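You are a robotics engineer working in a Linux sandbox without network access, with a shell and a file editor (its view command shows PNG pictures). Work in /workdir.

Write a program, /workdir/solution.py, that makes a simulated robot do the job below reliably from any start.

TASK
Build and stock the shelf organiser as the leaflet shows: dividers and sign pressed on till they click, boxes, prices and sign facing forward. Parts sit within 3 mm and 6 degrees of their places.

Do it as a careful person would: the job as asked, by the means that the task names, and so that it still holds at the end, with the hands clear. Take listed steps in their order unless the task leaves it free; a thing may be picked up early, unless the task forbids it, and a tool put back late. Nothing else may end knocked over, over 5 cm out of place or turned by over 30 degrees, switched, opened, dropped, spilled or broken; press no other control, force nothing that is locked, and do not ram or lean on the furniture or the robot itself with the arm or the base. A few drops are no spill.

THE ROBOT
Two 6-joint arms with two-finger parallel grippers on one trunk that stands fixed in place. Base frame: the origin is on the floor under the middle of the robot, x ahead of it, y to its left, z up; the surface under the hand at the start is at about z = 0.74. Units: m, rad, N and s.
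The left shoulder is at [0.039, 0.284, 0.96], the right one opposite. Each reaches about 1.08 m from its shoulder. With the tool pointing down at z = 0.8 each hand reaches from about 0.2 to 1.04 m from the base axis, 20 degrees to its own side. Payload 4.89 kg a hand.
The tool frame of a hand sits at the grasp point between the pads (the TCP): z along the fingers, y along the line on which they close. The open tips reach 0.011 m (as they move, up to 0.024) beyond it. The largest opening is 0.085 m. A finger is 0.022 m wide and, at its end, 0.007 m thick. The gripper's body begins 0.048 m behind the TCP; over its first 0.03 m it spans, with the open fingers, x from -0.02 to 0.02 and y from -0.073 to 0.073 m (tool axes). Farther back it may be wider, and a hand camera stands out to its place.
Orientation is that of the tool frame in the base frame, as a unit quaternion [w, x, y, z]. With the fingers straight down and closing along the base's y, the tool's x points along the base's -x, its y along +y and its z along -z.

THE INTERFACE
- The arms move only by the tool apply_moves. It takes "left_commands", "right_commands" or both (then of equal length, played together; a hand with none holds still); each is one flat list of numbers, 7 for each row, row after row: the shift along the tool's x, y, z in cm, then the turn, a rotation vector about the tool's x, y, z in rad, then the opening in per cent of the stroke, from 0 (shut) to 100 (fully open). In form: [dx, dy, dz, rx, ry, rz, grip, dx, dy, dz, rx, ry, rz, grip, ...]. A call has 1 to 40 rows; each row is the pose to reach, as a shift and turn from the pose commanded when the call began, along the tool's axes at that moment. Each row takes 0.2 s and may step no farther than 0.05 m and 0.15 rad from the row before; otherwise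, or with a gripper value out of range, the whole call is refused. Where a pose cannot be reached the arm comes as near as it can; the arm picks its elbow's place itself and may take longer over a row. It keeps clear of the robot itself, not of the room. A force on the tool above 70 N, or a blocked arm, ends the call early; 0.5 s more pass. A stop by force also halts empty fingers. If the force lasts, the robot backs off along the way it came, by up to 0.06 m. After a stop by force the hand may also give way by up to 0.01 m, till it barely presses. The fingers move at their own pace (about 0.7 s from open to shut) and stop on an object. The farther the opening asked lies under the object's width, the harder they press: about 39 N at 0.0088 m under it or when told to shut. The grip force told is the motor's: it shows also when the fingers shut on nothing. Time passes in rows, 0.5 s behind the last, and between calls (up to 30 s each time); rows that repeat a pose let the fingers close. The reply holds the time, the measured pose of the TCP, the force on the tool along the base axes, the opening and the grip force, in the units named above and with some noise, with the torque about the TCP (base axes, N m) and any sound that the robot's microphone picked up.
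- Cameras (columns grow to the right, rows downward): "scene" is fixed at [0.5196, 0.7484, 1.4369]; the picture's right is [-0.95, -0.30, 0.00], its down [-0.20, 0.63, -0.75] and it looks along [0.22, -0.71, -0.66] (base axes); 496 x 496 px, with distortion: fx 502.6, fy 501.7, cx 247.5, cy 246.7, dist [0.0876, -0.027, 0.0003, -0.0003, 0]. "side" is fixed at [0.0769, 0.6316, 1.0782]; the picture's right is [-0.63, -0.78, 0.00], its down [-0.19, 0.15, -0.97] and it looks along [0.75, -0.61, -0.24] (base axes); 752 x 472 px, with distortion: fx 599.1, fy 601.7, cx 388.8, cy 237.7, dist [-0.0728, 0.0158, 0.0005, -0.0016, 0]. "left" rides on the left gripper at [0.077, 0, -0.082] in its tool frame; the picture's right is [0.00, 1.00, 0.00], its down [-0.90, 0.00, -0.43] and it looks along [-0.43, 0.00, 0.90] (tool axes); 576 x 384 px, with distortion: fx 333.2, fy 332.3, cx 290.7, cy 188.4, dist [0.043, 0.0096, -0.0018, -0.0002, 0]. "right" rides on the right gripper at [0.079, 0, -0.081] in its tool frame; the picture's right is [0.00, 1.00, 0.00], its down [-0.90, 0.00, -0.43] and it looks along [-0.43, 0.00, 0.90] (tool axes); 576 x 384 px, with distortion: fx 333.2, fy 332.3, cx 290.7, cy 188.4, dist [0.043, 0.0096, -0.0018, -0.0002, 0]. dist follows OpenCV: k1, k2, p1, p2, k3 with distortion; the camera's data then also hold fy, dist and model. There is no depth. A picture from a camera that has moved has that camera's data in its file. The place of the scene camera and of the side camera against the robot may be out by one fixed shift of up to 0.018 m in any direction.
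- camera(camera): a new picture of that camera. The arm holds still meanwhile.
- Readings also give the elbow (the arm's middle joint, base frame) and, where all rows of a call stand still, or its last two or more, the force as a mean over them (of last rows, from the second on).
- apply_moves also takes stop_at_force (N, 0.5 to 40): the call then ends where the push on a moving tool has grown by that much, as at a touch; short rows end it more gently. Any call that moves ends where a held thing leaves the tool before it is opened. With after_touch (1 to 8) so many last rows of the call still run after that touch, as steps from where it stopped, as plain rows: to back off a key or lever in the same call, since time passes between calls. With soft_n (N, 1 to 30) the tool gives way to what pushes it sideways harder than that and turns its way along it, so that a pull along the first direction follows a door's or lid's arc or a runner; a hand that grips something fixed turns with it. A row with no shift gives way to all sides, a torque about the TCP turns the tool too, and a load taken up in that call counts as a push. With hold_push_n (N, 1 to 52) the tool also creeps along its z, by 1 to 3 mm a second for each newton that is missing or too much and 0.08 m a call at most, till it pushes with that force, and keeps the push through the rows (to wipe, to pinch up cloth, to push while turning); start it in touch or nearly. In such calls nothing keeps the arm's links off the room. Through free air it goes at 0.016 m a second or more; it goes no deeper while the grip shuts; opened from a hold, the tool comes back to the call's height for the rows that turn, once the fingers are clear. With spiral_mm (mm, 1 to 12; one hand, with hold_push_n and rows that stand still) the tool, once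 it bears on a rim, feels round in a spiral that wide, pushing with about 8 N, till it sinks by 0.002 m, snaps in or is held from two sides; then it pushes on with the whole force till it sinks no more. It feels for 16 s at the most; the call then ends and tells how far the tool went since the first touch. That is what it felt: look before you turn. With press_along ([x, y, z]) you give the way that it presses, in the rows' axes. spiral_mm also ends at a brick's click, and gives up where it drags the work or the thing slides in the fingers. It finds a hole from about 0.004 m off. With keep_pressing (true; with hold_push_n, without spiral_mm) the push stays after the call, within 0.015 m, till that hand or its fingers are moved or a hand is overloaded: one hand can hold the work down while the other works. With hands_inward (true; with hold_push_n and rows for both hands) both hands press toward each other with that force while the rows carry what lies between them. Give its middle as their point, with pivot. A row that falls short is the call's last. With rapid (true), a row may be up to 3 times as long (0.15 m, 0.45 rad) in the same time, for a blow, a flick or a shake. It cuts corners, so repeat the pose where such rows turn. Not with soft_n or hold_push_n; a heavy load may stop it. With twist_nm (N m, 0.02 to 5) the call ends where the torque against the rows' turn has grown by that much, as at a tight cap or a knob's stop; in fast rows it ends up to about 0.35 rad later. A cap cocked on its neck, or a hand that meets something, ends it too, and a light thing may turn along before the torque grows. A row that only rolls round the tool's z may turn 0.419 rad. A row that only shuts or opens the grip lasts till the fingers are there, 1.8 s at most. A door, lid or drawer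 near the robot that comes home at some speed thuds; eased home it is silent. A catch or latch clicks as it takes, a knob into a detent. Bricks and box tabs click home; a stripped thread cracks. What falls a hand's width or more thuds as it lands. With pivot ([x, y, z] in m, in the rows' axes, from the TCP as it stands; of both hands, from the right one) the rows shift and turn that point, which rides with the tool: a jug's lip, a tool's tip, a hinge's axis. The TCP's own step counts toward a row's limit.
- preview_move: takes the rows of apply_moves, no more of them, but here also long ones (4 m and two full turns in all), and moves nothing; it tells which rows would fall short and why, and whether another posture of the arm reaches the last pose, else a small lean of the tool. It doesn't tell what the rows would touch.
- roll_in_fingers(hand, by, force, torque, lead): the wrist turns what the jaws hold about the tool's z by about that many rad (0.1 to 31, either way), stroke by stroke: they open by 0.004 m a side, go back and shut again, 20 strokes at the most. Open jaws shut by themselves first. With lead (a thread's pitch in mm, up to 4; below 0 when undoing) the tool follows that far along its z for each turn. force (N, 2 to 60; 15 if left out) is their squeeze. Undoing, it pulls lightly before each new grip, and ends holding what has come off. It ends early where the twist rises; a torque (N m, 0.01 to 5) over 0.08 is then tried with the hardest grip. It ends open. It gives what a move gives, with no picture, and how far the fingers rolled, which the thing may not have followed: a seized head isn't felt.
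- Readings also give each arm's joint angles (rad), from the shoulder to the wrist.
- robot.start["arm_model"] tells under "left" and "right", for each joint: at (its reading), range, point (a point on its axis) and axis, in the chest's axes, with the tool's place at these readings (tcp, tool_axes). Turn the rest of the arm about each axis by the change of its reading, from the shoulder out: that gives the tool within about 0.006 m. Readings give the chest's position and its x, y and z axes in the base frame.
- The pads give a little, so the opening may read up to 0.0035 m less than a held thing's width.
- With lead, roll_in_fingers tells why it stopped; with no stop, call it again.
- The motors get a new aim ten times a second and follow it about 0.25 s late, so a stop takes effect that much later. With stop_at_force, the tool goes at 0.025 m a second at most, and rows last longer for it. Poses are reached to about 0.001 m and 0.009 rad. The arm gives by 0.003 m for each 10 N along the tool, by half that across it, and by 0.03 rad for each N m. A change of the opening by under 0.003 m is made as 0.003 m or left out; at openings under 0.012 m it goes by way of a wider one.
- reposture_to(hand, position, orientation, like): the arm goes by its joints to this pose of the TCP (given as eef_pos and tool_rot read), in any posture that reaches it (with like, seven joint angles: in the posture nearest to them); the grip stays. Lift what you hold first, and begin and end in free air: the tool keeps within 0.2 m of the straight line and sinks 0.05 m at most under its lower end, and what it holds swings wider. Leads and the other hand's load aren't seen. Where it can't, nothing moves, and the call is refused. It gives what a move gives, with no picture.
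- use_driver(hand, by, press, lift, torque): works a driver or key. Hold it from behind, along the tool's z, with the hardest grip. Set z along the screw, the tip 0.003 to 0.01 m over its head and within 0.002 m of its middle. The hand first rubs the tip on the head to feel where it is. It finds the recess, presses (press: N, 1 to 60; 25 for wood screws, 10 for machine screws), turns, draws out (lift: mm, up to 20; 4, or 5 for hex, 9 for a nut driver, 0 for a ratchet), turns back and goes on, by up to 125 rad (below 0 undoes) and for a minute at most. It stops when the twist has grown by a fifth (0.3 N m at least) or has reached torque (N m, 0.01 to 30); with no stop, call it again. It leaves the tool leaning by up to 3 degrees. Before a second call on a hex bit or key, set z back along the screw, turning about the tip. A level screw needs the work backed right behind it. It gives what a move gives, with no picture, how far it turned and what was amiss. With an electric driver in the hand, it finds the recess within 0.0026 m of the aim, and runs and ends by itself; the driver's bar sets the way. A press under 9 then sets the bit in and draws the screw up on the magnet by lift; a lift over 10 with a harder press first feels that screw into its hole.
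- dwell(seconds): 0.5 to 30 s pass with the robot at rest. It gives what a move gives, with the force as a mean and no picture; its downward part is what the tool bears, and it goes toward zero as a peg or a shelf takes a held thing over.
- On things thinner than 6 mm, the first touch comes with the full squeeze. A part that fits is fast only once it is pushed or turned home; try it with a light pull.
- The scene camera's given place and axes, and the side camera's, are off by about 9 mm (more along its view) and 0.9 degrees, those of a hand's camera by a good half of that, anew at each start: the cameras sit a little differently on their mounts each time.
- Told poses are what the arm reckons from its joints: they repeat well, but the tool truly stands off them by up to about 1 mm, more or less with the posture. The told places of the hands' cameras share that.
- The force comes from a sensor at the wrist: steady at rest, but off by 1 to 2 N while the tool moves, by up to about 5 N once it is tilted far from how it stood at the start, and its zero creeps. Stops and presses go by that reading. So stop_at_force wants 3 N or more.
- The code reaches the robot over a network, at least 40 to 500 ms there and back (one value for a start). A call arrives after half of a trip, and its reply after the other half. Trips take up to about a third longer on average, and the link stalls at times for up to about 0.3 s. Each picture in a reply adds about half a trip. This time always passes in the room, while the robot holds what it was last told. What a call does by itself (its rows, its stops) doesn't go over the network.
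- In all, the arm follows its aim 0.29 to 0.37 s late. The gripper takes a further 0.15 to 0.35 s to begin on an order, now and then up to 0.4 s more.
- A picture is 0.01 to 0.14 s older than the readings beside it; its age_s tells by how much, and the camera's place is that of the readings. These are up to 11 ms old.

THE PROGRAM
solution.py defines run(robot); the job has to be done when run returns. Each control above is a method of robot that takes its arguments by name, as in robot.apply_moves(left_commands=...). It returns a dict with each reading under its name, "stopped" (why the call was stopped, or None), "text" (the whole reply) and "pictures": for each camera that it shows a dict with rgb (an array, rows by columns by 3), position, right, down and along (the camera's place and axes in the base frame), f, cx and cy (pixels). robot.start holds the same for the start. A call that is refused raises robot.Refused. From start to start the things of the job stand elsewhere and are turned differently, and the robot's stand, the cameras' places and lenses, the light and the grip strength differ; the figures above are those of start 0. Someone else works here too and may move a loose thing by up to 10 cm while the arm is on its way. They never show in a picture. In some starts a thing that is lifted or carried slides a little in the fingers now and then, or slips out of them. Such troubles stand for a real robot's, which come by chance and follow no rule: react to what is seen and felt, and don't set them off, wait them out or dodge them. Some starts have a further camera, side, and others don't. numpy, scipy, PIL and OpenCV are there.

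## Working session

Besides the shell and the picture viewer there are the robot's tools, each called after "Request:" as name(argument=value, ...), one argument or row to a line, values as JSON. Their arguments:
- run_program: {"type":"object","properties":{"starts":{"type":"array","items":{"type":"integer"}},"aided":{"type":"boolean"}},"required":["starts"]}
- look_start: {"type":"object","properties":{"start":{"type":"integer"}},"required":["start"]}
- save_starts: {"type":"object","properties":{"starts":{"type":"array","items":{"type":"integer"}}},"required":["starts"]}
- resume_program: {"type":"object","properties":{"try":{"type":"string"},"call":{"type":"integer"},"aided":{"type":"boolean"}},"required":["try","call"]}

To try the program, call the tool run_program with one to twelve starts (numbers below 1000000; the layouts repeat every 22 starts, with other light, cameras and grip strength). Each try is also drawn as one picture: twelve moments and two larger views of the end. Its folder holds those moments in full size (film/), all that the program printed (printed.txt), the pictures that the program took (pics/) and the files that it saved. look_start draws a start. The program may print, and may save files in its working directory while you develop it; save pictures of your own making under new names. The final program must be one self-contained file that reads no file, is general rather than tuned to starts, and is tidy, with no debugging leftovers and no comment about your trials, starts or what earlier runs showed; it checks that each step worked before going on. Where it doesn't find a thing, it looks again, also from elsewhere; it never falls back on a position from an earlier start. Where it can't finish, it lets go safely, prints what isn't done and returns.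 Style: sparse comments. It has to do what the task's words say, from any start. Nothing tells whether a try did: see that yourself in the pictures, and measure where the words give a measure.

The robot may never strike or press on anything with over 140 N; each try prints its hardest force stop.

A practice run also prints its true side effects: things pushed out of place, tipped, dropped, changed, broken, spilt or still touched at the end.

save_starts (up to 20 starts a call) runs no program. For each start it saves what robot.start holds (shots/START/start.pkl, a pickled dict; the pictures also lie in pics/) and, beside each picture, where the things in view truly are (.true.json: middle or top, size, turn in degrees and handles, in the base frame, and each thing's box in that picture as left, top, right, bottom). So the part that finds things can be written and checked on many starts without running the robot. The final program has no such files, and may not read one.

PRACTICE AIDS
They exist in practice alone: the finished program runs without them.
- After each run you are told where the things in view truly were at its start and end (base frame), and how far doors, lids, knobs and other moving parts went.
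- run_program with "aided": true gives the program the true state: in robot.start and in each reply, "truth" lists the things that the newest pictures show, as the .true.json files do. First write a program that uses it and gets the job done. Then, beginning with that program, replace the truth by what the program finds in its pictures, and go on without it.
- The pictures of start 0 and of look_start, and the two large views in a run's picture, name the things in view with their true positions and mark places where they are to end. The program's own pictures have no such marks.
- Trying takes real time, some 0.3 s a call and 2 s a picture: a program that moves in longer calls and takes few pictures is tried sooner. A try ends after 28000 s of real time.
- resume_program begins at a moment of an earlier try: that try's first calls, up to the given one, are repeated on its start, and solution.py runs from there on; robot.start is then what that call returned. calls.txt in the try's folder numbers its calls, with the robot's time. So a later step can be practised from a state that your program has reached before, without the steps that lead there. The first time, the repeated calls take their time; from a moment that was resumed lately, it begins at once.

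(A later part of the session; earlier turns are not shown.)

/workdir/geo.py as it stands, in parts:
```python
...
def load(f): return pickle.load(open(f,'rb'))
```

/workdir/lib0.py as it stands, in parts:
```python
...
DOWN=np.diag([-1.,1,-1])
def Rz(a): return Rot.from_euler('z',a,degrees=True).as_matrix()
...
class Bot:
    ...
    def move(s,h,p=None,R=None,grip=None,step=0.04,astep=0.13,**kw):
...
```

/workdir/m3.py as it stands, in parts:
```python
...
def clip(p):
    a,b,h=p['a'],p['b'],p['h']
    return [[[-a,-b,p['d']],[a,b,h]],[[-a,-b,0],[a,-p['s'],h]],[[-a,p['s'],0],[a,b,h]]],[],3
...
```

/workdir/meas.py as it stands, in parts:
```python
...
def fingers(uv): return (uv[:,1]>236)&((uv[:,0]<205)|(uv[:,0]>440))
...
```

Request:
run_program(
  starts=[2],
)

```text
start 2: the program ran to its end; ended at 33 s after 19 calls; force stops 0; side effects: none; picture: runs/007_start2/film.png
truly, at the start (base frame, m): shelf organiser base middle [0.845, 0.07, 0.75], turned -90.0 degrees; clear front stop middle [0.701, 0.425, 0.776], turned -89.0 degrees; clear front stop middle [0.746, 0.426, 0.776], turned -89.0 degrees; clear front stop middle [0.791, 0.426, 0.776], turned -89.0 degrees; grey back stop middle [0.703, 0.321, 0.786], turned -89.0 degrees; grey back stop middle [0.748, 0.322, 0.786], turned -89.0 degrees; grey back stop middle [0.793, 0.322, 0.786], turned -89.0 degrees; pink rose mask box middle [0.835, -0.246, 0.8], turned 9.0 degrees; pink rose mask box middle [0.728, -0.34, 0.8], turned 112.0 degrees; pink price clip middle [0.741, -0.255, 0.758], turned 8.0 degrees; teal sea spray box middle [0.912, -0.405, 0.8], turned 121.0 degrees; teal sea spray box middle [0.804, -0.389, 0.8], turned 6.0 degrees; teal price clip middle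 [0.671, 0.131, 0.758], turned 59.0 degrees; orange ginger tonic box middle [0.879, -0.162, 0.8], turned -177.0 degrees; orange ginger tonic box middle [0.657, -0.032, 0.8], turned -133.0 degrees; orange price clip middle [0.725, -0.157, 0.758], turned -4.0 degrees
truly, at the end (base frame, m): shelf organiser base middle [0.87, 0.076, 0.75], turned -98.0 degrees; clear front stop middle [0.701, 0.425, 0.776], turned -89.0 degrees; clear front stop middle [0.746, 0.426, 0.776], turned -89.0 degrees; clear front stop middle [0.791, 0.426, 0.776], turned -89.0 degrees; grey back stop middle [0.703, 0.321, 0.786], turned -89.0 degrees; grey back stop middle [0.748, 0.322, 0.786], turned -89.0 degrees; grey back stop middle [0.793, 0.322, 0.786], turned -89.0 degrees; pink rose mask box middle [0.835, -0.246, 0.8], turned 9.0 degrees; pink rose mask box middle [0.728, -0.34, 0.8], turned 112.0 degrees; pink price clip middle [0.741, -0.255, 0.758], turned 8.0 degrees; teal sea spray box middle [0.912, -0.405, 0.8], turned 121.0 degrees; teal sea spray box middle [0.804, -0.389, 0.8], turned 6.0 degrees; teal price clip middle [0.671, 0.131, 0.758], turned 59.0 degrees; orange ginger tonic box middle [0.879, -0.162, 0.8], turned -177.0 degrees; orange ginger tonic box middle [0.657, -0.032, 0.8], turned -133.0 degrees; orange price clip middle [0.725, -0.157, 0.758], turned -4.0 degrees
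[0.8587, 0.112, 0.7799] [-0.1, 0.0, 0.2] [0.01, -0.01, 0.02] 0.0211 0.0
[0.8586, 0.1132, 0.7785] [0.5, 0.3, -0.1] [-0.04, 0.06, 0.0] 0.0211 0.0
[0.8588, 0.112, 0.7786] [1.1, -1.8, -0.4] [-0.1, 0.13, -0.24] 0.0067 37.2
[0.8588, 0.1121, 0.7786] [0.6, -2.3, -0.1] [-0.09, 0.24, -0.23] 0.007 36.6
[0.842, 0.1143, 0.7768] [7.9, 0.4, 0.3] [-0.03, -0.13, 0.21] 0.007 36.4
[0.8198, 0.1133, 0.777] [7.4, 3.0, -4.3] [-0.02, -0.11, 0.4] 0.0077 36.0
[0.804, 0.1126, 0.777] [5.1, 2.1, -8.5] [0.03, -0.03, 0.37] 0.008 36.7
[0.838, 0.1107, 0.7786] [-3.2, 0.2, -13.1] [-0.08, 0.14, -0.39] 0.007 36.3
[0.8806, 0.1132, 0.78] [-3.9, -0.4, -12.6] [-0.03, 0.02, -0.4] 0.0083 36.4
[0.8802, 0.1131, 0.7797] [-2.4, -0.2, -12.6] [-0.04, 0.24, -0.4] 0.0099 36.9
[0.8801, 0.1115, 0.7797] [-1.5, -1.1, -10.9] [-0.14, 0.19, -0.38] 0.0112 36.7
[0.8799, 0.1107, 0.7805] [-2.6, -4.2, -12.0] [-0.17, 0.2, -0.28] 0.0115 37.0
stopped stopped in row 4 (left hand): the held thing left the tool; the commanded pose is now the measured one
[0.8813, 0.114, 0.7847] [-0.2, 0.4, 0.2] [-0.06, -0.03, 0.0] 0.0 27.3
[0.7999, 0.1505, 0.778] [0.2, 0.5, -0.4] [-0.09, 0.02, 0.0] 0.0 28.1
```

```bash
cd /workdir; cat lib0.py > solution.py; cat >> solution.py <<'E'
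def run(robot):
    b=Bot(robot)
    f=lambda r:print(r['left_eef_pos'],r['left_ft_force'],r['left_ft_torque'],r['left_finger_gap'],r['left_grasp_force'])
    b.move('right',[0.5,-0.45,1.1])
    R=Rz(86)@DOWN
    b.move('left',[0.7838,0.0059,1.0],R,25)
    f(b.move('left',[0.7838,0.0059,0.779],R,25,step=0.02)); f(b.move('left',[0.7838,0.0059,0.779],R,25))
    f(b.move('left',grip=0));f(b.move('left',grip=0))
    for x in (0.75,0.72,0.68): f(b.move('left',[x,0.012,0.779],R,0,step=0.008))
    for k in range(1,7): f(b.move('left',[0.68-0.008*k,0.012+0.02*k,0.779],Rz(86-6*k)@DOWN,0,step=0.006))
    b.move('left',grip=25);b.move('left',grip=25); b.move('left',[0.63,0.13,1.0])
E
```

```text
(no output)
```

Request:
run_program(
  starts=[14],
)

```text
start 14: the program ran to its end; ended at 32 s after 18 calls; force stops 0; side effects: none; picture: runs/008_start14/film.png
truly, at the start (base frame, m): shelf organiser base middle [0.912, 0.011, 0.75], turned 176.0 degrees; clear front stop middle [0.663, 0.286, 0.776], turned -71.0 degrees; clear front stop middle [0.705, 0.3, 0.776], turned -71.0 degrees; clear front stop middle [0.748, 0.315, 0.776], turned -71.0 degrees; grey back stop middle [0.698, 0.188, 0.786], turned -71.0 degrees; grey back stop middle [0.741, 0.203, 0.786], turned -71.0 degrees; grey back stop middle [0.783, 0.217, 0.786], turned -71.0 degrees; pink rose mask box middle [0.945, -0.168, 0.8], turned 123.0 degrees; pink rose mask box middle [0.787, -0.433, 0.8], turned -63.0 degrees; pink price clip middle [0.753, -0.522, 0.758], turned 69.0 degrees; teal sea spray box middle [0.734, -0.251, 0.8], turned 55.0 degrees; teal sea spray box middle [0.681, -0.075, 0.8], turned -89.0 degrees; teal price clip middle [0.779, -0.128, 0.758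], turned 144.0 degrees; orange ginger tonic box middle [0.652, -0.204, 0.8], turned -167.0 degrees; orange ginger tonic box middle [0.832, -0.214, 0.8], turned 83.0 degrees; orange price clip middle [0.969, -0.472, 0.758], turned -168.0 degrees
truly, at the end (base frame, m): shelf organiser base middle [0.756, 0.066, 0.75], turned 152.0 degrees; clear front stop middle [0.681, 0.343, 0.776], turned -74.0 degrees; clear front stop middle [0.724, 0.356, 0.776], turned -74.0 degrees; clear front stop middle [0.767, 0.368, 0.776], turned -74.0 degrees; grey back stop middle [0.714, 0.244, 0.786], turned -74.0 degrees; grey back stop middle [0.757, 0.257, 0.786], turned -74.0 degrees; grey back stop middle [0.8, 0.269, 0.786], turned -74.0 degrees; pink rose mask box middle [0.945, -0.168, 0.8], turned 123.0 degrees; pink rose mask box middle [0.787, -0.433, 0.8], turned -63.0 degrees; pink price clip middle [0.753, -0.522, 0.758], turned 69.0 degrees; teal sea spray box middle [0.734, -0.251, 0.8], turned 55.0 degrees; teal sea spray box middle [0.642, -0.084, 0.8], turned -62.0 degrees; teal price clip middle [0.779, -0.128, 0.758], turned 144.0 degrees; orange ginger tonic box middle [0.652, -0.204, 0.8], turned -167.0 degrees; orange ginger tonic box middle [0.832, -0.214, 0.8], turned 83.0 degrees; orange price clip middle [0.969, -0.472, 0.758], turned -168.0 degrees
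[0.7841, 0.0058, 0.779] [-0.3, -0.3, 0.1] [0.05, -0.03, 0.01] 0.0216 0.0
[0.7842, 0.0057, 0.7787] [-0.2, -0.4, 0.0] [0.06, -0.04, 0.01] 0.0216 0.0
[0.7842, 0.0057, 0.7788] [0.2, -0.1, 0.0] [0.06, -0.13, -0.05] 0.0067 42.5
[0.7842, 0.0057, 0.7788] [-0.4, -0.1, 0.4] [0.09, -0.13, -0.04] 0.0067 42.6
[0.7521, 0.0129, 0.7778] [10.8, -1.4, -0.3] [-0.09, -0.1, -0.39] 0.0072 42.4
[0.7204, 0.0119, 0.7785] [8.5, 0.9, -0.7] [-0.03, -0.25, -0.21] 0.0067 43.1
[0.6801, 0.0122, 0.7797] [9.6, 0.7, 0.0] [-0.05, -0.26, -0.08] 0.0067 42.5
[0.671, 0.0312, 0.7785] [6.1, -1.8, -0.5] [0.16, -0.18, 0.61] 0.0072 42.7
[0.6636, 0.0516, 0.7786] [6.2, -2.7, -1.0] [-0.1, -0.2, 0.61] 0.0076 42.9
[0.6572, 0.0723, 0.7786] [5.4, -2.7, -0.1] [-0.04, -0.15, 0.58] 0.0079 42.5
[0.6483, 0.0921, 0.7793] [7.1, -2.5, -1.5] [-0.16, -0.18, 0.57] 0.0084 42.8
[0.6407, 0.1114, 0.78] [6.5, -4.1, -1.1] [-0.14, -0.23, 0.54] 0.0089 42.9
stopped stopped in row 4 (left hand): the held thing left the tool; the commanded pose is now the measured one
[0.6348, 0.1235, 0.784] [-0.6, -0.1, 0.3] [-0.02, -0.11, -0.02] 0.0 34.7
```

```bash
cd /workdir
mkdir -p src; cat > src/a_core.py <<'E'
"""Builds and stocks the shelf organiser with two arms and their hand cameras."""
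import itertools
from collections import namedtuple

import cv2
import numpy as np
from scipy.spatial.transform import Rotation

MM = 0.001
TABLE = 0.74
X, Y, Z = np.eye(3)
rad = np.radians
norm = np.linalg.norm


class Trouble(Exception):
    """A step did not work."""


class Lost(Trouble):
    """The held part has left the fingers."""


# ---------------------------------------------------------------- poses

def frame(rotation=np.eye(3), position=(0, 0, 0)):
    pose = np.eye(4)
    pose[:3, :3], pose[:3, 3] = rotation, position
    return pose


def turn(vector):
    return Rotation.from_rotvec(vector).as_matrix()


def spin(axis, degrees):
    return frame(turn(axis * rad(degrees)))


def shift(*vector):
    return frame(position=np.ravel(vector))


def inv(pose):
    return frame(pose[:3, :3].T, -pose[:3, :3].T @ pose[:3, 3])


def apply(pose, points):
    return np.asarray(points) @ pose[:3, :3].T + pose[:3, 3]


def rotvec(rotation):
    return Rotation.from_matrix(rotation).as_rotvec()


def on_table(x, y, yaw):
    return frame(turn(Z * yaw), (x, y, TABLE))


def apart(a, b):
    return norm(a[:3, 3] - b[:3, 3]), norm(rotvec(a[:3, :3].T @ b[:3, :3]))


def line(a, b, step, turn_step=0.1):
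    distance, angle = apart(a, b)
    count = max(1, int(np.ceil(max(distance / step, angle / turn_step))))
    vector = rotvec(a[:3, :3].T @ b[:3, :3])
    return [frame(a[:3, :3] @ turn(vector * f), a[:3, 3] + f * (b[:3, 3] - a[:3, 3]))
            for f in np.arange(1, count + 1) / count]


DOWN = frame(np.diag([-1.0, 1.0, -1.0]))


# ---------------------------------------------------------------- arm

SHOULDER = np.array([0.06, 0.42, 0.96])
UPPER_ARM, FOREARM, SIDESTEP, WRIST, HAND = 0.425, 0.392, 0.134, 0.1, 0.242
MIRROR = np.diag([1.0, -1.0, 1.0, 1.0])
STROKE = 0.085


def mirrored(side, poses):
    return poses if side == "left" else MIRROR @ poses @ MIRROR


def dot(a, b):
    return (a * b).sum(-1)


def inverse_kinematics(side, poses):
    """Heading, shoulder, elbow, wrist pitch, wrist lean and roll for each pose; and the stretch."""
    poses = mirrored(side, np.asarray(poses))
    tool = poses[..., :3, 2]
    centre = poses[..., :3, 3] - HAND * tool - SHOULDER
    radius = np.maximum(np.hypot(centre[..., 0], centre[..., 1]), 0.14)
    heading = np.arctan2(centre[..., 1], centre[..., 0]) + np.arcsin(SIDESTEP / radius)
    ahead = np.stack([np.cos(heading), np.sin(heading), 0 * heading], -1)
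    lean = np.arcsin(np.clip(dot(tool, np.cross(Z, ahead)), -1, 1))
    pitch = np.arctan2(-dot(tool, ahead), -tool[..., 2])
    link = np.cos(pitch)[..., None] * ahead - np.sin(pitch)[..., None] * Z
    out, up = dot(centre - WRIST * link, ahead), centre[..., 2] - WRIST * link[..., 2]
    stretch = np.hypot(out, up)
    elbow = np.arccos(np.clip((stretch ** 2 - UPPER_ARM ** 2 - FOREARM ** 2)
                              / (2 * UPPER_ARM * FOREARM), -1, 1))
    shoulder = np.arctan2(out, up) - np.arctan2(FOREARM * np.sin(elbow),
                                                UPPER_ARM + FOREARM * np.cos(elbow))
    roll = np.arctan2(dot(np.cross(link, poses[..., :3, 0]), tool), -dot(link, poses[..., :3, 0]))
    return np.stack([heading, shoulder, elbow, pitch, lean, roll], -1), stretch


def forward_kinematics(side, joints):
    """Tool poses, and the elbow's and the wrist's centres."""
    heading, shoulder, elbow, pitch, lean, roll = np.moveaxis(joints[..., None], -2, 0)
    ahead = np.cos(heading) * X + np.sin(heading) * Y
    across = np.cross(Z, ahead)
    knee = SHOULDER + UPPER_ARM * (np.sin(shoulder) * ahead + np.cos(shoulder) * Z)
    wrist = knee + FOREARM * (np.sin(shoulder + elbow) * ahead + np.cos(shoulder + elbow) * Z)
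    link = np.cos(pitch) * ahead - np.sin(pitch) * Z
    tool = -np.cos(lean) * (np.sin(pitch) * ahead + np.cos(pitch) * Z) + np.sin(lean) * across
    first = -np.cos(roll) * link + np.sin(roll) * np.cross(tool, link)
    bend = wrist - SIDESTEP * across
    poses = np.zeros(joints.shape[:-1] + (4, 4))
    poses[..., :3, :] = np.stack([first, np.cross(tool, first), tool,
                                  bend + WRIST * link + HAND * tool], -1)
    poses[..., 3, 3] = 1
    centres = np.stack([knee, wrist, bend, bend + WRIST * link], -2)
    return mirrored(side, poses), centres * (1, 1 if side == "left" else -1, 1)


def reachable(joints, stretch, limit=0.803):
    return ((stretch < limit) & (stretch > 0.25) & (abs(joints[..., 5]) < 2.95)
            & (abs(joints[..., 4]) < 1.15) & (joints[..., 3] < 1.15) & (joints[..., 3] > -1.5))


def fingertip(gap):
    """How far the fingertips reach beyond the TCP."""
    return 0.0245 - 0.0135 * (max(gap, 0.0) / STROKE) ** 2.5


class Arm:
    def __init__(self, robot, side):
        self.robot, self.side = robot, side
        self.opening = STROKE
        self.held = None
        self.mount = np.zeros(6)
        self.read(robot.start)
        self.aim = self.pose

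    def read(self, reply):
        w, x, y, z = reply[self.side + "_tool_rot"]
        self.pose = frame(Rotation.from_quat([x, y, z, w]).as_matrix(), reply[self.side + "_eef_pos"])
        self.gap = reply[self.side + "_finger_gap"]
        self.squeeze = reply[self.side + "_grasp_force"]
        self.force = np.array(reply[self.side + "_ft_force"])
        self.reply = reply

    @property
    def joints(self):
        return inverse_kinematics(self.side, self.aim)[0]

    def play(self, poses, rest=0, **options):
        """Runs through the poses; tells why the arm stopped early, if it did."""
        poses = list(poses) + [poses[-1]] * rest
        while poses:
            rows, origin = [], inv(self.aim)
            while poses and len(rows) < 40:
                step = origin @ poses[0]
                vector = rotvec(step[:3, :3])
                if rows and norm(vector) > 2.7:
                    break
                rows.append([*(100 * step[:3, 3]), *vector, 100 * self.opening / STROKE])
                last = poses.pop(0)
            commands = {self.side + "_commands": np.round(rows, 5).ravel().tolist()}
            self.read(self.robot.apply_moves(**commands, **options))
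            stopped = self.reply["stopped"]
            distance, angle = apart(self.pose, last)
            adrift = stopped or "hold_push_n" in options or distance > 0.008 or angle > 0.06
            self.aim = self.pose if adrift else last
            if stopped:
                return stopped
        return None

    def slide(self, goal, step=0.02, rest=0, **options):
        return self.play(line(self.aim, goal, step), rest, **options)

    def grip(self, opening):
        self.opening = float(np.clip(opening, 0, STROKE))
        self.play([self.aim], rest=1)

    def settle(self, goal):
        """Takes out what is left between the measured pose and the goal."""
        for _ in range(3):
            distance, angle = apart(self.pose, goal)
            if distance < 0.25 * MM and angle < 0.002:
                break
            self.slide(goal @ inv(self.pose) @ self.aim, step=0.01, rest=2)

    def follow(self, waypoints, rest=2):
        """Moves through joint waypoints, easing in and out."""
        joints = np.concatenate([np.linspace(a, b, 80) for a, b in zip(waypoints, waypoints[1:])])
        poses = forward_kinematics(self.side, joints)[0]
        turns = Rotation.from_matrix(poses[:-1, :3, :3].transpose(0, 2, 1) @ poses[1:, :3, :3])
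        pace = np.maximum(norm(np.diff(poses[:, :3, 3], axis=0), axis=1) / 0.042,
                          turns.magnitude() / 0.135)
        elapsed = np.r_[0, np.cumsum(pace + 1e-9)]
        weights = np.r_[0.4, np.ones(int(np.ceil(elapsed[-1]))), 0.4]
        times = np.cumsum(weights) / weights.sum() * elapsed[-1]
        rows = np.stack([np.interp(times, elapsed, column) for column in joints.T], -1)
        return self.play(list(forward_kinematics(self.side, rows)[0]), rest)


CAMERA = frame(np.array([[0, 1, 0], [-0.9026, 0, -0.4305], [-0.4305, 0, 0.9026]]).T, (0.078, 0, -0.0815))
CAMERA[:3, :3] = Rotation.from_matrix(CAMERA[:3, :3]).as_matrix()


def looking_at(target, azimuth, elevation, distance):
    """The tool pose whose camera looks at the target; angles in degrees."""
    camera = spin(Z, azimuth) @ spin(Y, elevation - 90) @ frame(np.array([Y, X, -Z]).T)
    return shift(target) @ camera @ shift(0, 0, -distance) @ inv(CAMERA)
E
cat > t_kin.py <<'E'
import sys,pickle; sys.path.insert(0,'src')
from a_core import *
import glob
for f in sorted(glob.glob('runs/00[45]*/[cb][0-6].pkl'))[::3]:
    p=pickle.load(open(f,'rb')); r=p['reading']
    s='right' if f.split('/')[-1][0]=='c' else 'left'
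    w,x,y,z=r[s+'_tool_rot'];T=frame(Rotation.from_quat([x,y,z,w]).as_matrix(),r[s+'_eef_pos'])
    q,st=inverse_kinematics(s,T); T2,c=forward_kinematics(s,q)
    print(s,np.round([q[0],q[1],q[2],q[1]+q[2]-q[3],q[4]+np.pi/2,q[5]],3),r[s+'_joint angles'],np.round(apart(T,T2),5),c[0].round(3),r[s+'_elbow'])
print(looking_at([0.8,0,0.75],0,64.5,0.3).round(3))
E
python3 t_kin.py
```

```text
left [-0.241  1.097  0.466  1.208  1.572  0.003] [0.241, 1.096, 0.0, 0.468, 1.21, 1.571, 0.003] [0. 0.] [0.427 0.33  1.154] [0.425, 0.3227, 1.1542]
left [-0.098  0.727  1.235  1.907  1.22   1.41 ] [0.098, 0.726, 0.0, 1.236, 1.908, 1.218, 1.41] [0. 0.] [0.341 0.392 1.278] [0.3398, 0.385, 1.278]
left [-0.161  0.726  1.22   1.941  1.494 -1.652] [0.161, 0.726, 0.0, 1.222, 1.943, 1.494, -1.653] [0. 0.] [0.339 0.375 1.278] [0.337, 0.3679, 1.2782]
left [-0.232  0.682  1.145  1.763  1.644 -0.809] [0.232, 0.682, 0.0, 1.143, 1.761, 1.642, -0.81] [0. 0.] [0.321 0.358 1.29 ] [0.3191, 0.3519, 1.29]
right [-0.139  0.623  2.393  3.792  1.665  0.102] [0.14, 0.623, 0.0, 2.393, 3.793, 1.665, 0.103] [0. 0.] [ 0.306 -0.386  1.305] [0.305, -0.379, 1.3049]
right [-0.051  0.454  1.874  2.335  1.489 -1.523] [0.051, 0.454, 0.0, 1.873, 2.332, 1.489, -1.522] [0. 0.] [ 0.246 -0.41   1.342] [0.2461, -0.4032, 1.3419]
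[[-1.     0.     0.     0.749]
 [ 0.     1.     0.    -0.   ]
 [-0.     0.    -1.     0.939]
 [ 0.     0.     0.     1.   ]]
```

```bash
cd /workdir; ls -la; ls src runs; cat src/a_core.py
```

```text
total 84
drwxr-xr-x  8 agent agent 4096 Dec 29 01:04 .
drwxr-xr-x 22 root  root  4096 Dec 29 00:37 ..
-rw-r--r--  1 agent agent  365 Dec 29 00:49 crop.py
-rw-r--r--  1 agent agent  875 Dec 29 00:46 geo.py
-rw-r--r--  1 agent agent 2073 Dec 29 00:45 lib0.py
-rw-r--r--  1 agent agent 2038 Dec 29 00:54 m1.py
-rw-r--r--  1 agent agent 1190 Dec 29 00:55 m2.py
-rw-r--r--  1 agent agent 1905 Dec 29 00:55 m3.py
-rw-r--r--  1 agent agent 1119 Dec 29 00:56 m4.py
-rw-r--r--  1 agent agent 6990 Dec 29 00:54 meas.py
-rw-r--r--  1 agent agent  728 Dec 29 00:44 mont.py
drwxr-xr-x  2 agent agent 4096 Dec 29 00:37 pics
drwxr-xr-x  8 agent agent 4096 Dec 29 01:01 runs
drwxr-xr-x 42 agent agent 4096 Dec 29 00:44 shots
-rw-r--r--  1 agent agent 2753 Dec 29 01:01 solution.py
drwxr-xr-x  2 agent agent 4096 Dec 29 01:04 src
drwxr-xr-x  3 agent agent 4096 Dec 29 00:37 start0
-rw-r--r--  1 agent agent  601 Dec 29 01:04 t_kin.py
drwxr-xr-x  2 agent agent 4096 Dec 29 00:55 tmp
runs:
003_start2
004_start1
005_start1
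006_start2
007_start2
008_start14

src:
a_core.py
"""Builds and stocks the shelf organiser with two arms and their hand cameras."""
import itertools
from collections import namedtuple

import cv2
import numpy as np
from scipy.spatial.transform import Rotation

MM = 0.001
TABLE = 0.74
X, Y, Z = np.eye(3)
rad = np.radians
norm = np.linalg.norm


class Trouble(Exception):
    """A step did not work."""


class Lost(Trouble):
    """The held part has left the fingers."""


# ---------------------------------------------------------------- poses

def frame(rotation=np.eye(3), position=(0, 0, 0)):
    pose = np.eye(4)
    pose[:3, :3], pose[:3, 3] = rotation, position
    return pose


def turn(vector):
    return Rotation.from_rotvec(vector).as_matrix()


def spin(axis, degrees):
    return frame(turn(axis * rad(degrees)))


def shift(*vector):
    return frame(position=np.ravel(vector))


def inv(pose):
    return frame(pose[:3, :3].T, -pose[:3, :3].T @ pose[:3, 3])


def apply(pose, points):
    return np.asarray(points) @ pose[:3, :3].T + pose[:3, 3]


def rotvec(rotation):
    return Rotation.from_matrix(rotation).as_rotvec()


def on_table(x, y, yaw):
    return frame(turn(Z * yaw), (x, y, TABLE))


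def apart(a, b):
    return norm(a[:3, 3] - b[:3, 3]), norm(rotvec(a[:3, :3].T @ b[:3, :3]))


def line(a, b, step, turn_step=0.1):
    distance, angle = apart(a, b)
    count = max(1, int(np.ceil(max(distance / step, angle / turn_step))))
    vector = rotvec(a[:3, :3].T @ b[:3, :3])
    return [frame(a[:3, :3] @ turn(vector * f), a[:3, 3] + f * (b[:3, 3] - a[:3, 3]))
            for f in np.arange(1, count + 1) / count]


DOWN = frame(np.diag([-1.0, 1.0, -1.0]))


# ---------------------------------------------------------------- arm

SHOULDER = np.array([0.06, 0.42, 0.96])
UPPER_ARM, FOREARM, SIDESTEP, WRIST, HAND = 0.425, 0.392, 0.134, 0.1, 0.242
MIRROR = np.diag([1.0, -1.0, 1.0, 1.0])
STROKE = 0.085


def mirrored(side, poses):
    return poses if side == "left" else MIRROR @ poses @ MIRROR


def dot(a, b):
    return (a * b).sum(-1)


def inverse_kinematics(side, poses):
    """Heading, shoulder, elbow, wrist pitch, wrist lean and roll for each pose; and the stretch."""
    poses = mirrored(side, np.asarray(poses))
    tool = poses[..., :3, 2]
    centre = poses[..., :3, 3] - HAND * tool - SHOULDER
    radius = np.maximum(np.hypot(centre[..., 0], centre[..., 1]), 0.14)
    heading = np.arctan2(centre[..., 1], centre[..., 0]) + np.arcsin(SIDESTEP / radius)
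    ahead = np.stack([np.cos(heading), np.sin(heading), 0 * heading], -1)
    lean = np.arcsin(np.clip(dot(tool, np.cross(Z, ahead)), -1, 1))
    pitch = np.arctan2(-dot(tool, ahead), -tool[..., 2])
    link = np.cos(pitch)[..., None] * ahead - np.sin(pitch)[..., None] * Z
    out, up = dot(centre - WRIST * link, ahead), centre[..., 2] - WRIST * link[..., 2]
    stretch = np.hypot(out, up)
    elbow = np.arccos(np.clip((stretch ** 2 - UPPER_ARM ** 2 - FOREARM ** 2)
                              / (2 * UPPER_ARM * FOREARM), -1, 1))
    shoulder = np.arctan2(out, up) - np.arctan2(FOREARM * np.sin(elbow),
                                                UPPER_ARM + FOREARM * np.cos(elbow))
    roll = np.arctan2(dot(np.cross(link, poses[..., :3, 0]), tool), -dot(link, poses[..., :3, 0]))
    return np.stack([heading, shoulder, elbow, pitch, lean, roll], -1), stretch


def forward_kinematics(side, joints):
    """Tool poses, and the elbow's and the wrist's centres."""
    heading, shoulder, elbow, pitch, lean, roll = np.moveaxis(joints[..., None], -2, 0)
    ahead = np.cos(heading) * X + np.sin(heading) * Y
    across = np.cross(Z, ahead)
    knee = SHOULDER + UPPER_ARM * (np.sin(shoulder) * ahead + np.cos(shoulder) * Z)
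    wrist = knee + FOREARM * (np.sin(shoulder + elbow) * ahead + np.cos(shoulder + elbow) * Z)
    link = np.cos(pitch) * ahead - np.sin(pitch) * Z
    tool = -np.cos(lean) * (np.sin(pitch) * ahead + np.cos(pitch) * Z) + np.sin(lean) * across
    first = -np.cos(roll) * link + np.sin(roll) * np.cross(tool, link)
    bend = wrist - SIDESTEP * across
    poses = np.zeros(joints.shape[:-1] + (4, 4))
    poses[..., :3, :] = np.stack([first, np.cross(tool, first), tool,
                                  bend + WRIST * link + HAND * tool], -1)
    poses[..., 3, 3] = 1
    centres = np.stack([knee, wrist, bend, bend + WRIST * link], -2)
    return mirrored(side, poses), centres * (1, 1 if side == "left" else -1, 1)


def reachable(joints, stretch, limit=0.803):
    return ((stretch < limit) & (stretch > 0.25) & (abs(joints[..., 5]) < 2.95)
            & (abs(joints[..., 4]) < 1.15) & (joints[..., 3] < 1.15) & (joints[..., 3] > -1.5))


def fingertip(gap):
    """How far the fingertips reach beyond the TCP."""
    return 0.0245 - 0.0135 * (max(gap, 0.0) / STROKE) ** 2.5


class Arm:
    def __init__(self, robot, side):
        self.robot, self.side = robot, side
        self.opening = STROKE
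        self.held = None
        self.mount = np.zeros(6)
        self.read(robot.start)
        self.aim = self.pose

    def read(self, reply):
        w, x, y, z = reply[self.side + "_tool_rot"]
        self.pose = frame(Rotation.from_quat([x, y, z, w]).as_matrix(), reply[self.side + "_eef_pos"])
        self.gap = reply[self.side + "_finger_gap"]
        self.squeeze = reply[self.side + "_grasp_force"]
        self.force = np.array(reply[self.side + "_ft_force"])
        self.reply = reply

    @property
    def joints(self):
        return inverse_kinematics(self.side, self.aim)[0]

    def play(self, poses, rest=0, **options):
        """Runs through the poses; tells why the arm stopped early, if it did."""
        poses = list(poses) + [poses[-1]] * rest
        while poses:
            rows, origin = [], inv(self.aim)
            while poses and len(rows) < 40:
                step = origin @ poses[0]
                vector = rotvec(step[:3, :3])
                if rows and norm(vector) > 2.7:
                    break
                rows.append([*(100 * step[:3, 3]), *vector, 100 * self.opening / STROKE])
                last = poses.pop(0)
            commands = {self.side + "_commands": np.round(rows, 5).ravel().tolist()}
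            self.read(self.robot.apply_moves(**commands, **options))
            stopped = self.reply["stopped"]
            distance, angle = apart(self.pose, last)
            adrift = stopped or "hold_push_n" in options or distance > 0.008 or angle > 0.06
            self.aim = self.pose if adrift else last
            if stopped:
                return stopped
        return None

    def slide(self, goal, step=0.02, rest=0, **options):
        return self.play(line(self.aim, goal, step), rest, **options)

    def grip(self, opening):
        self.opening = float(np.clip(opening, 0, STROKE))
        self.play([self.aim], rest=1)

    def settle(self, goal):
        """Takes out what is left between the measured pose and the goal."""
        for _ in range(3):
            distance, angle = apart(self.pose, goal)
            if distance < 0.25 * MM and angle < 0.002:
                break
            self.slide(goal @ inv(self.pose) @ self.aim, step=0.01, rest=2)

    def follow(self, waypoints, rest=2):
        """Moves through joint waypoints, easing in and out."""
        joints = np.concatenate([np.linspace(a, b, 80) for a, b in zip(waypoints, waypoints[1:])])
        poses = forward_kinematics(self.side, joints)[0]
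        turns = Rotation.from_matrix(poses[:-1, :3, :3].transpose(0, 2, 1) @ poses[1:, :3, :3])
        pace = np.maximum(norm(np.diff(poses[:, :3, 3], axis=0), axis=1) / 0.042,
                          turns.magnitude() / 0.135)
        elapsed = np.r_[0, np.cumsum(pace + 1e-9)]
        weights = np.r_[0.4, np.ones(int(np.ceil(elapsed[-1]))), 0.4]
        times = np.cumsum(weights) / weights.sum() * elapsed[-1]
        rows = np.stack([np.interp(times, elapsed, column) for column in joints.T], -1)
        return self.play(list(forward_kinematics(self.side, rows)[0]), rest)


CAMERA = frame(np.array([[0, 1, 0], [-0.9026, 0, -0.4305], [-0.4305, 0, 0.9026]]).T, (0.078, 0, -0.0815))
CAMERA[:3, :3] = Rotation.from_matrix(CAMERA[:3, :3]).as_matrix()


def looking_at(target, azimuth, elevation, distance):
    """The tool pose whose camera looks at the target; angles in degrees."""
    camera = spin(Z, azimuth) @ spin(Y, elevation - 90) @ frame(np.array([Y, X, -Z]).T)
    return shift(target) @ camera @ shift(0, 0, -distance) @ inv(CAMERA)
```

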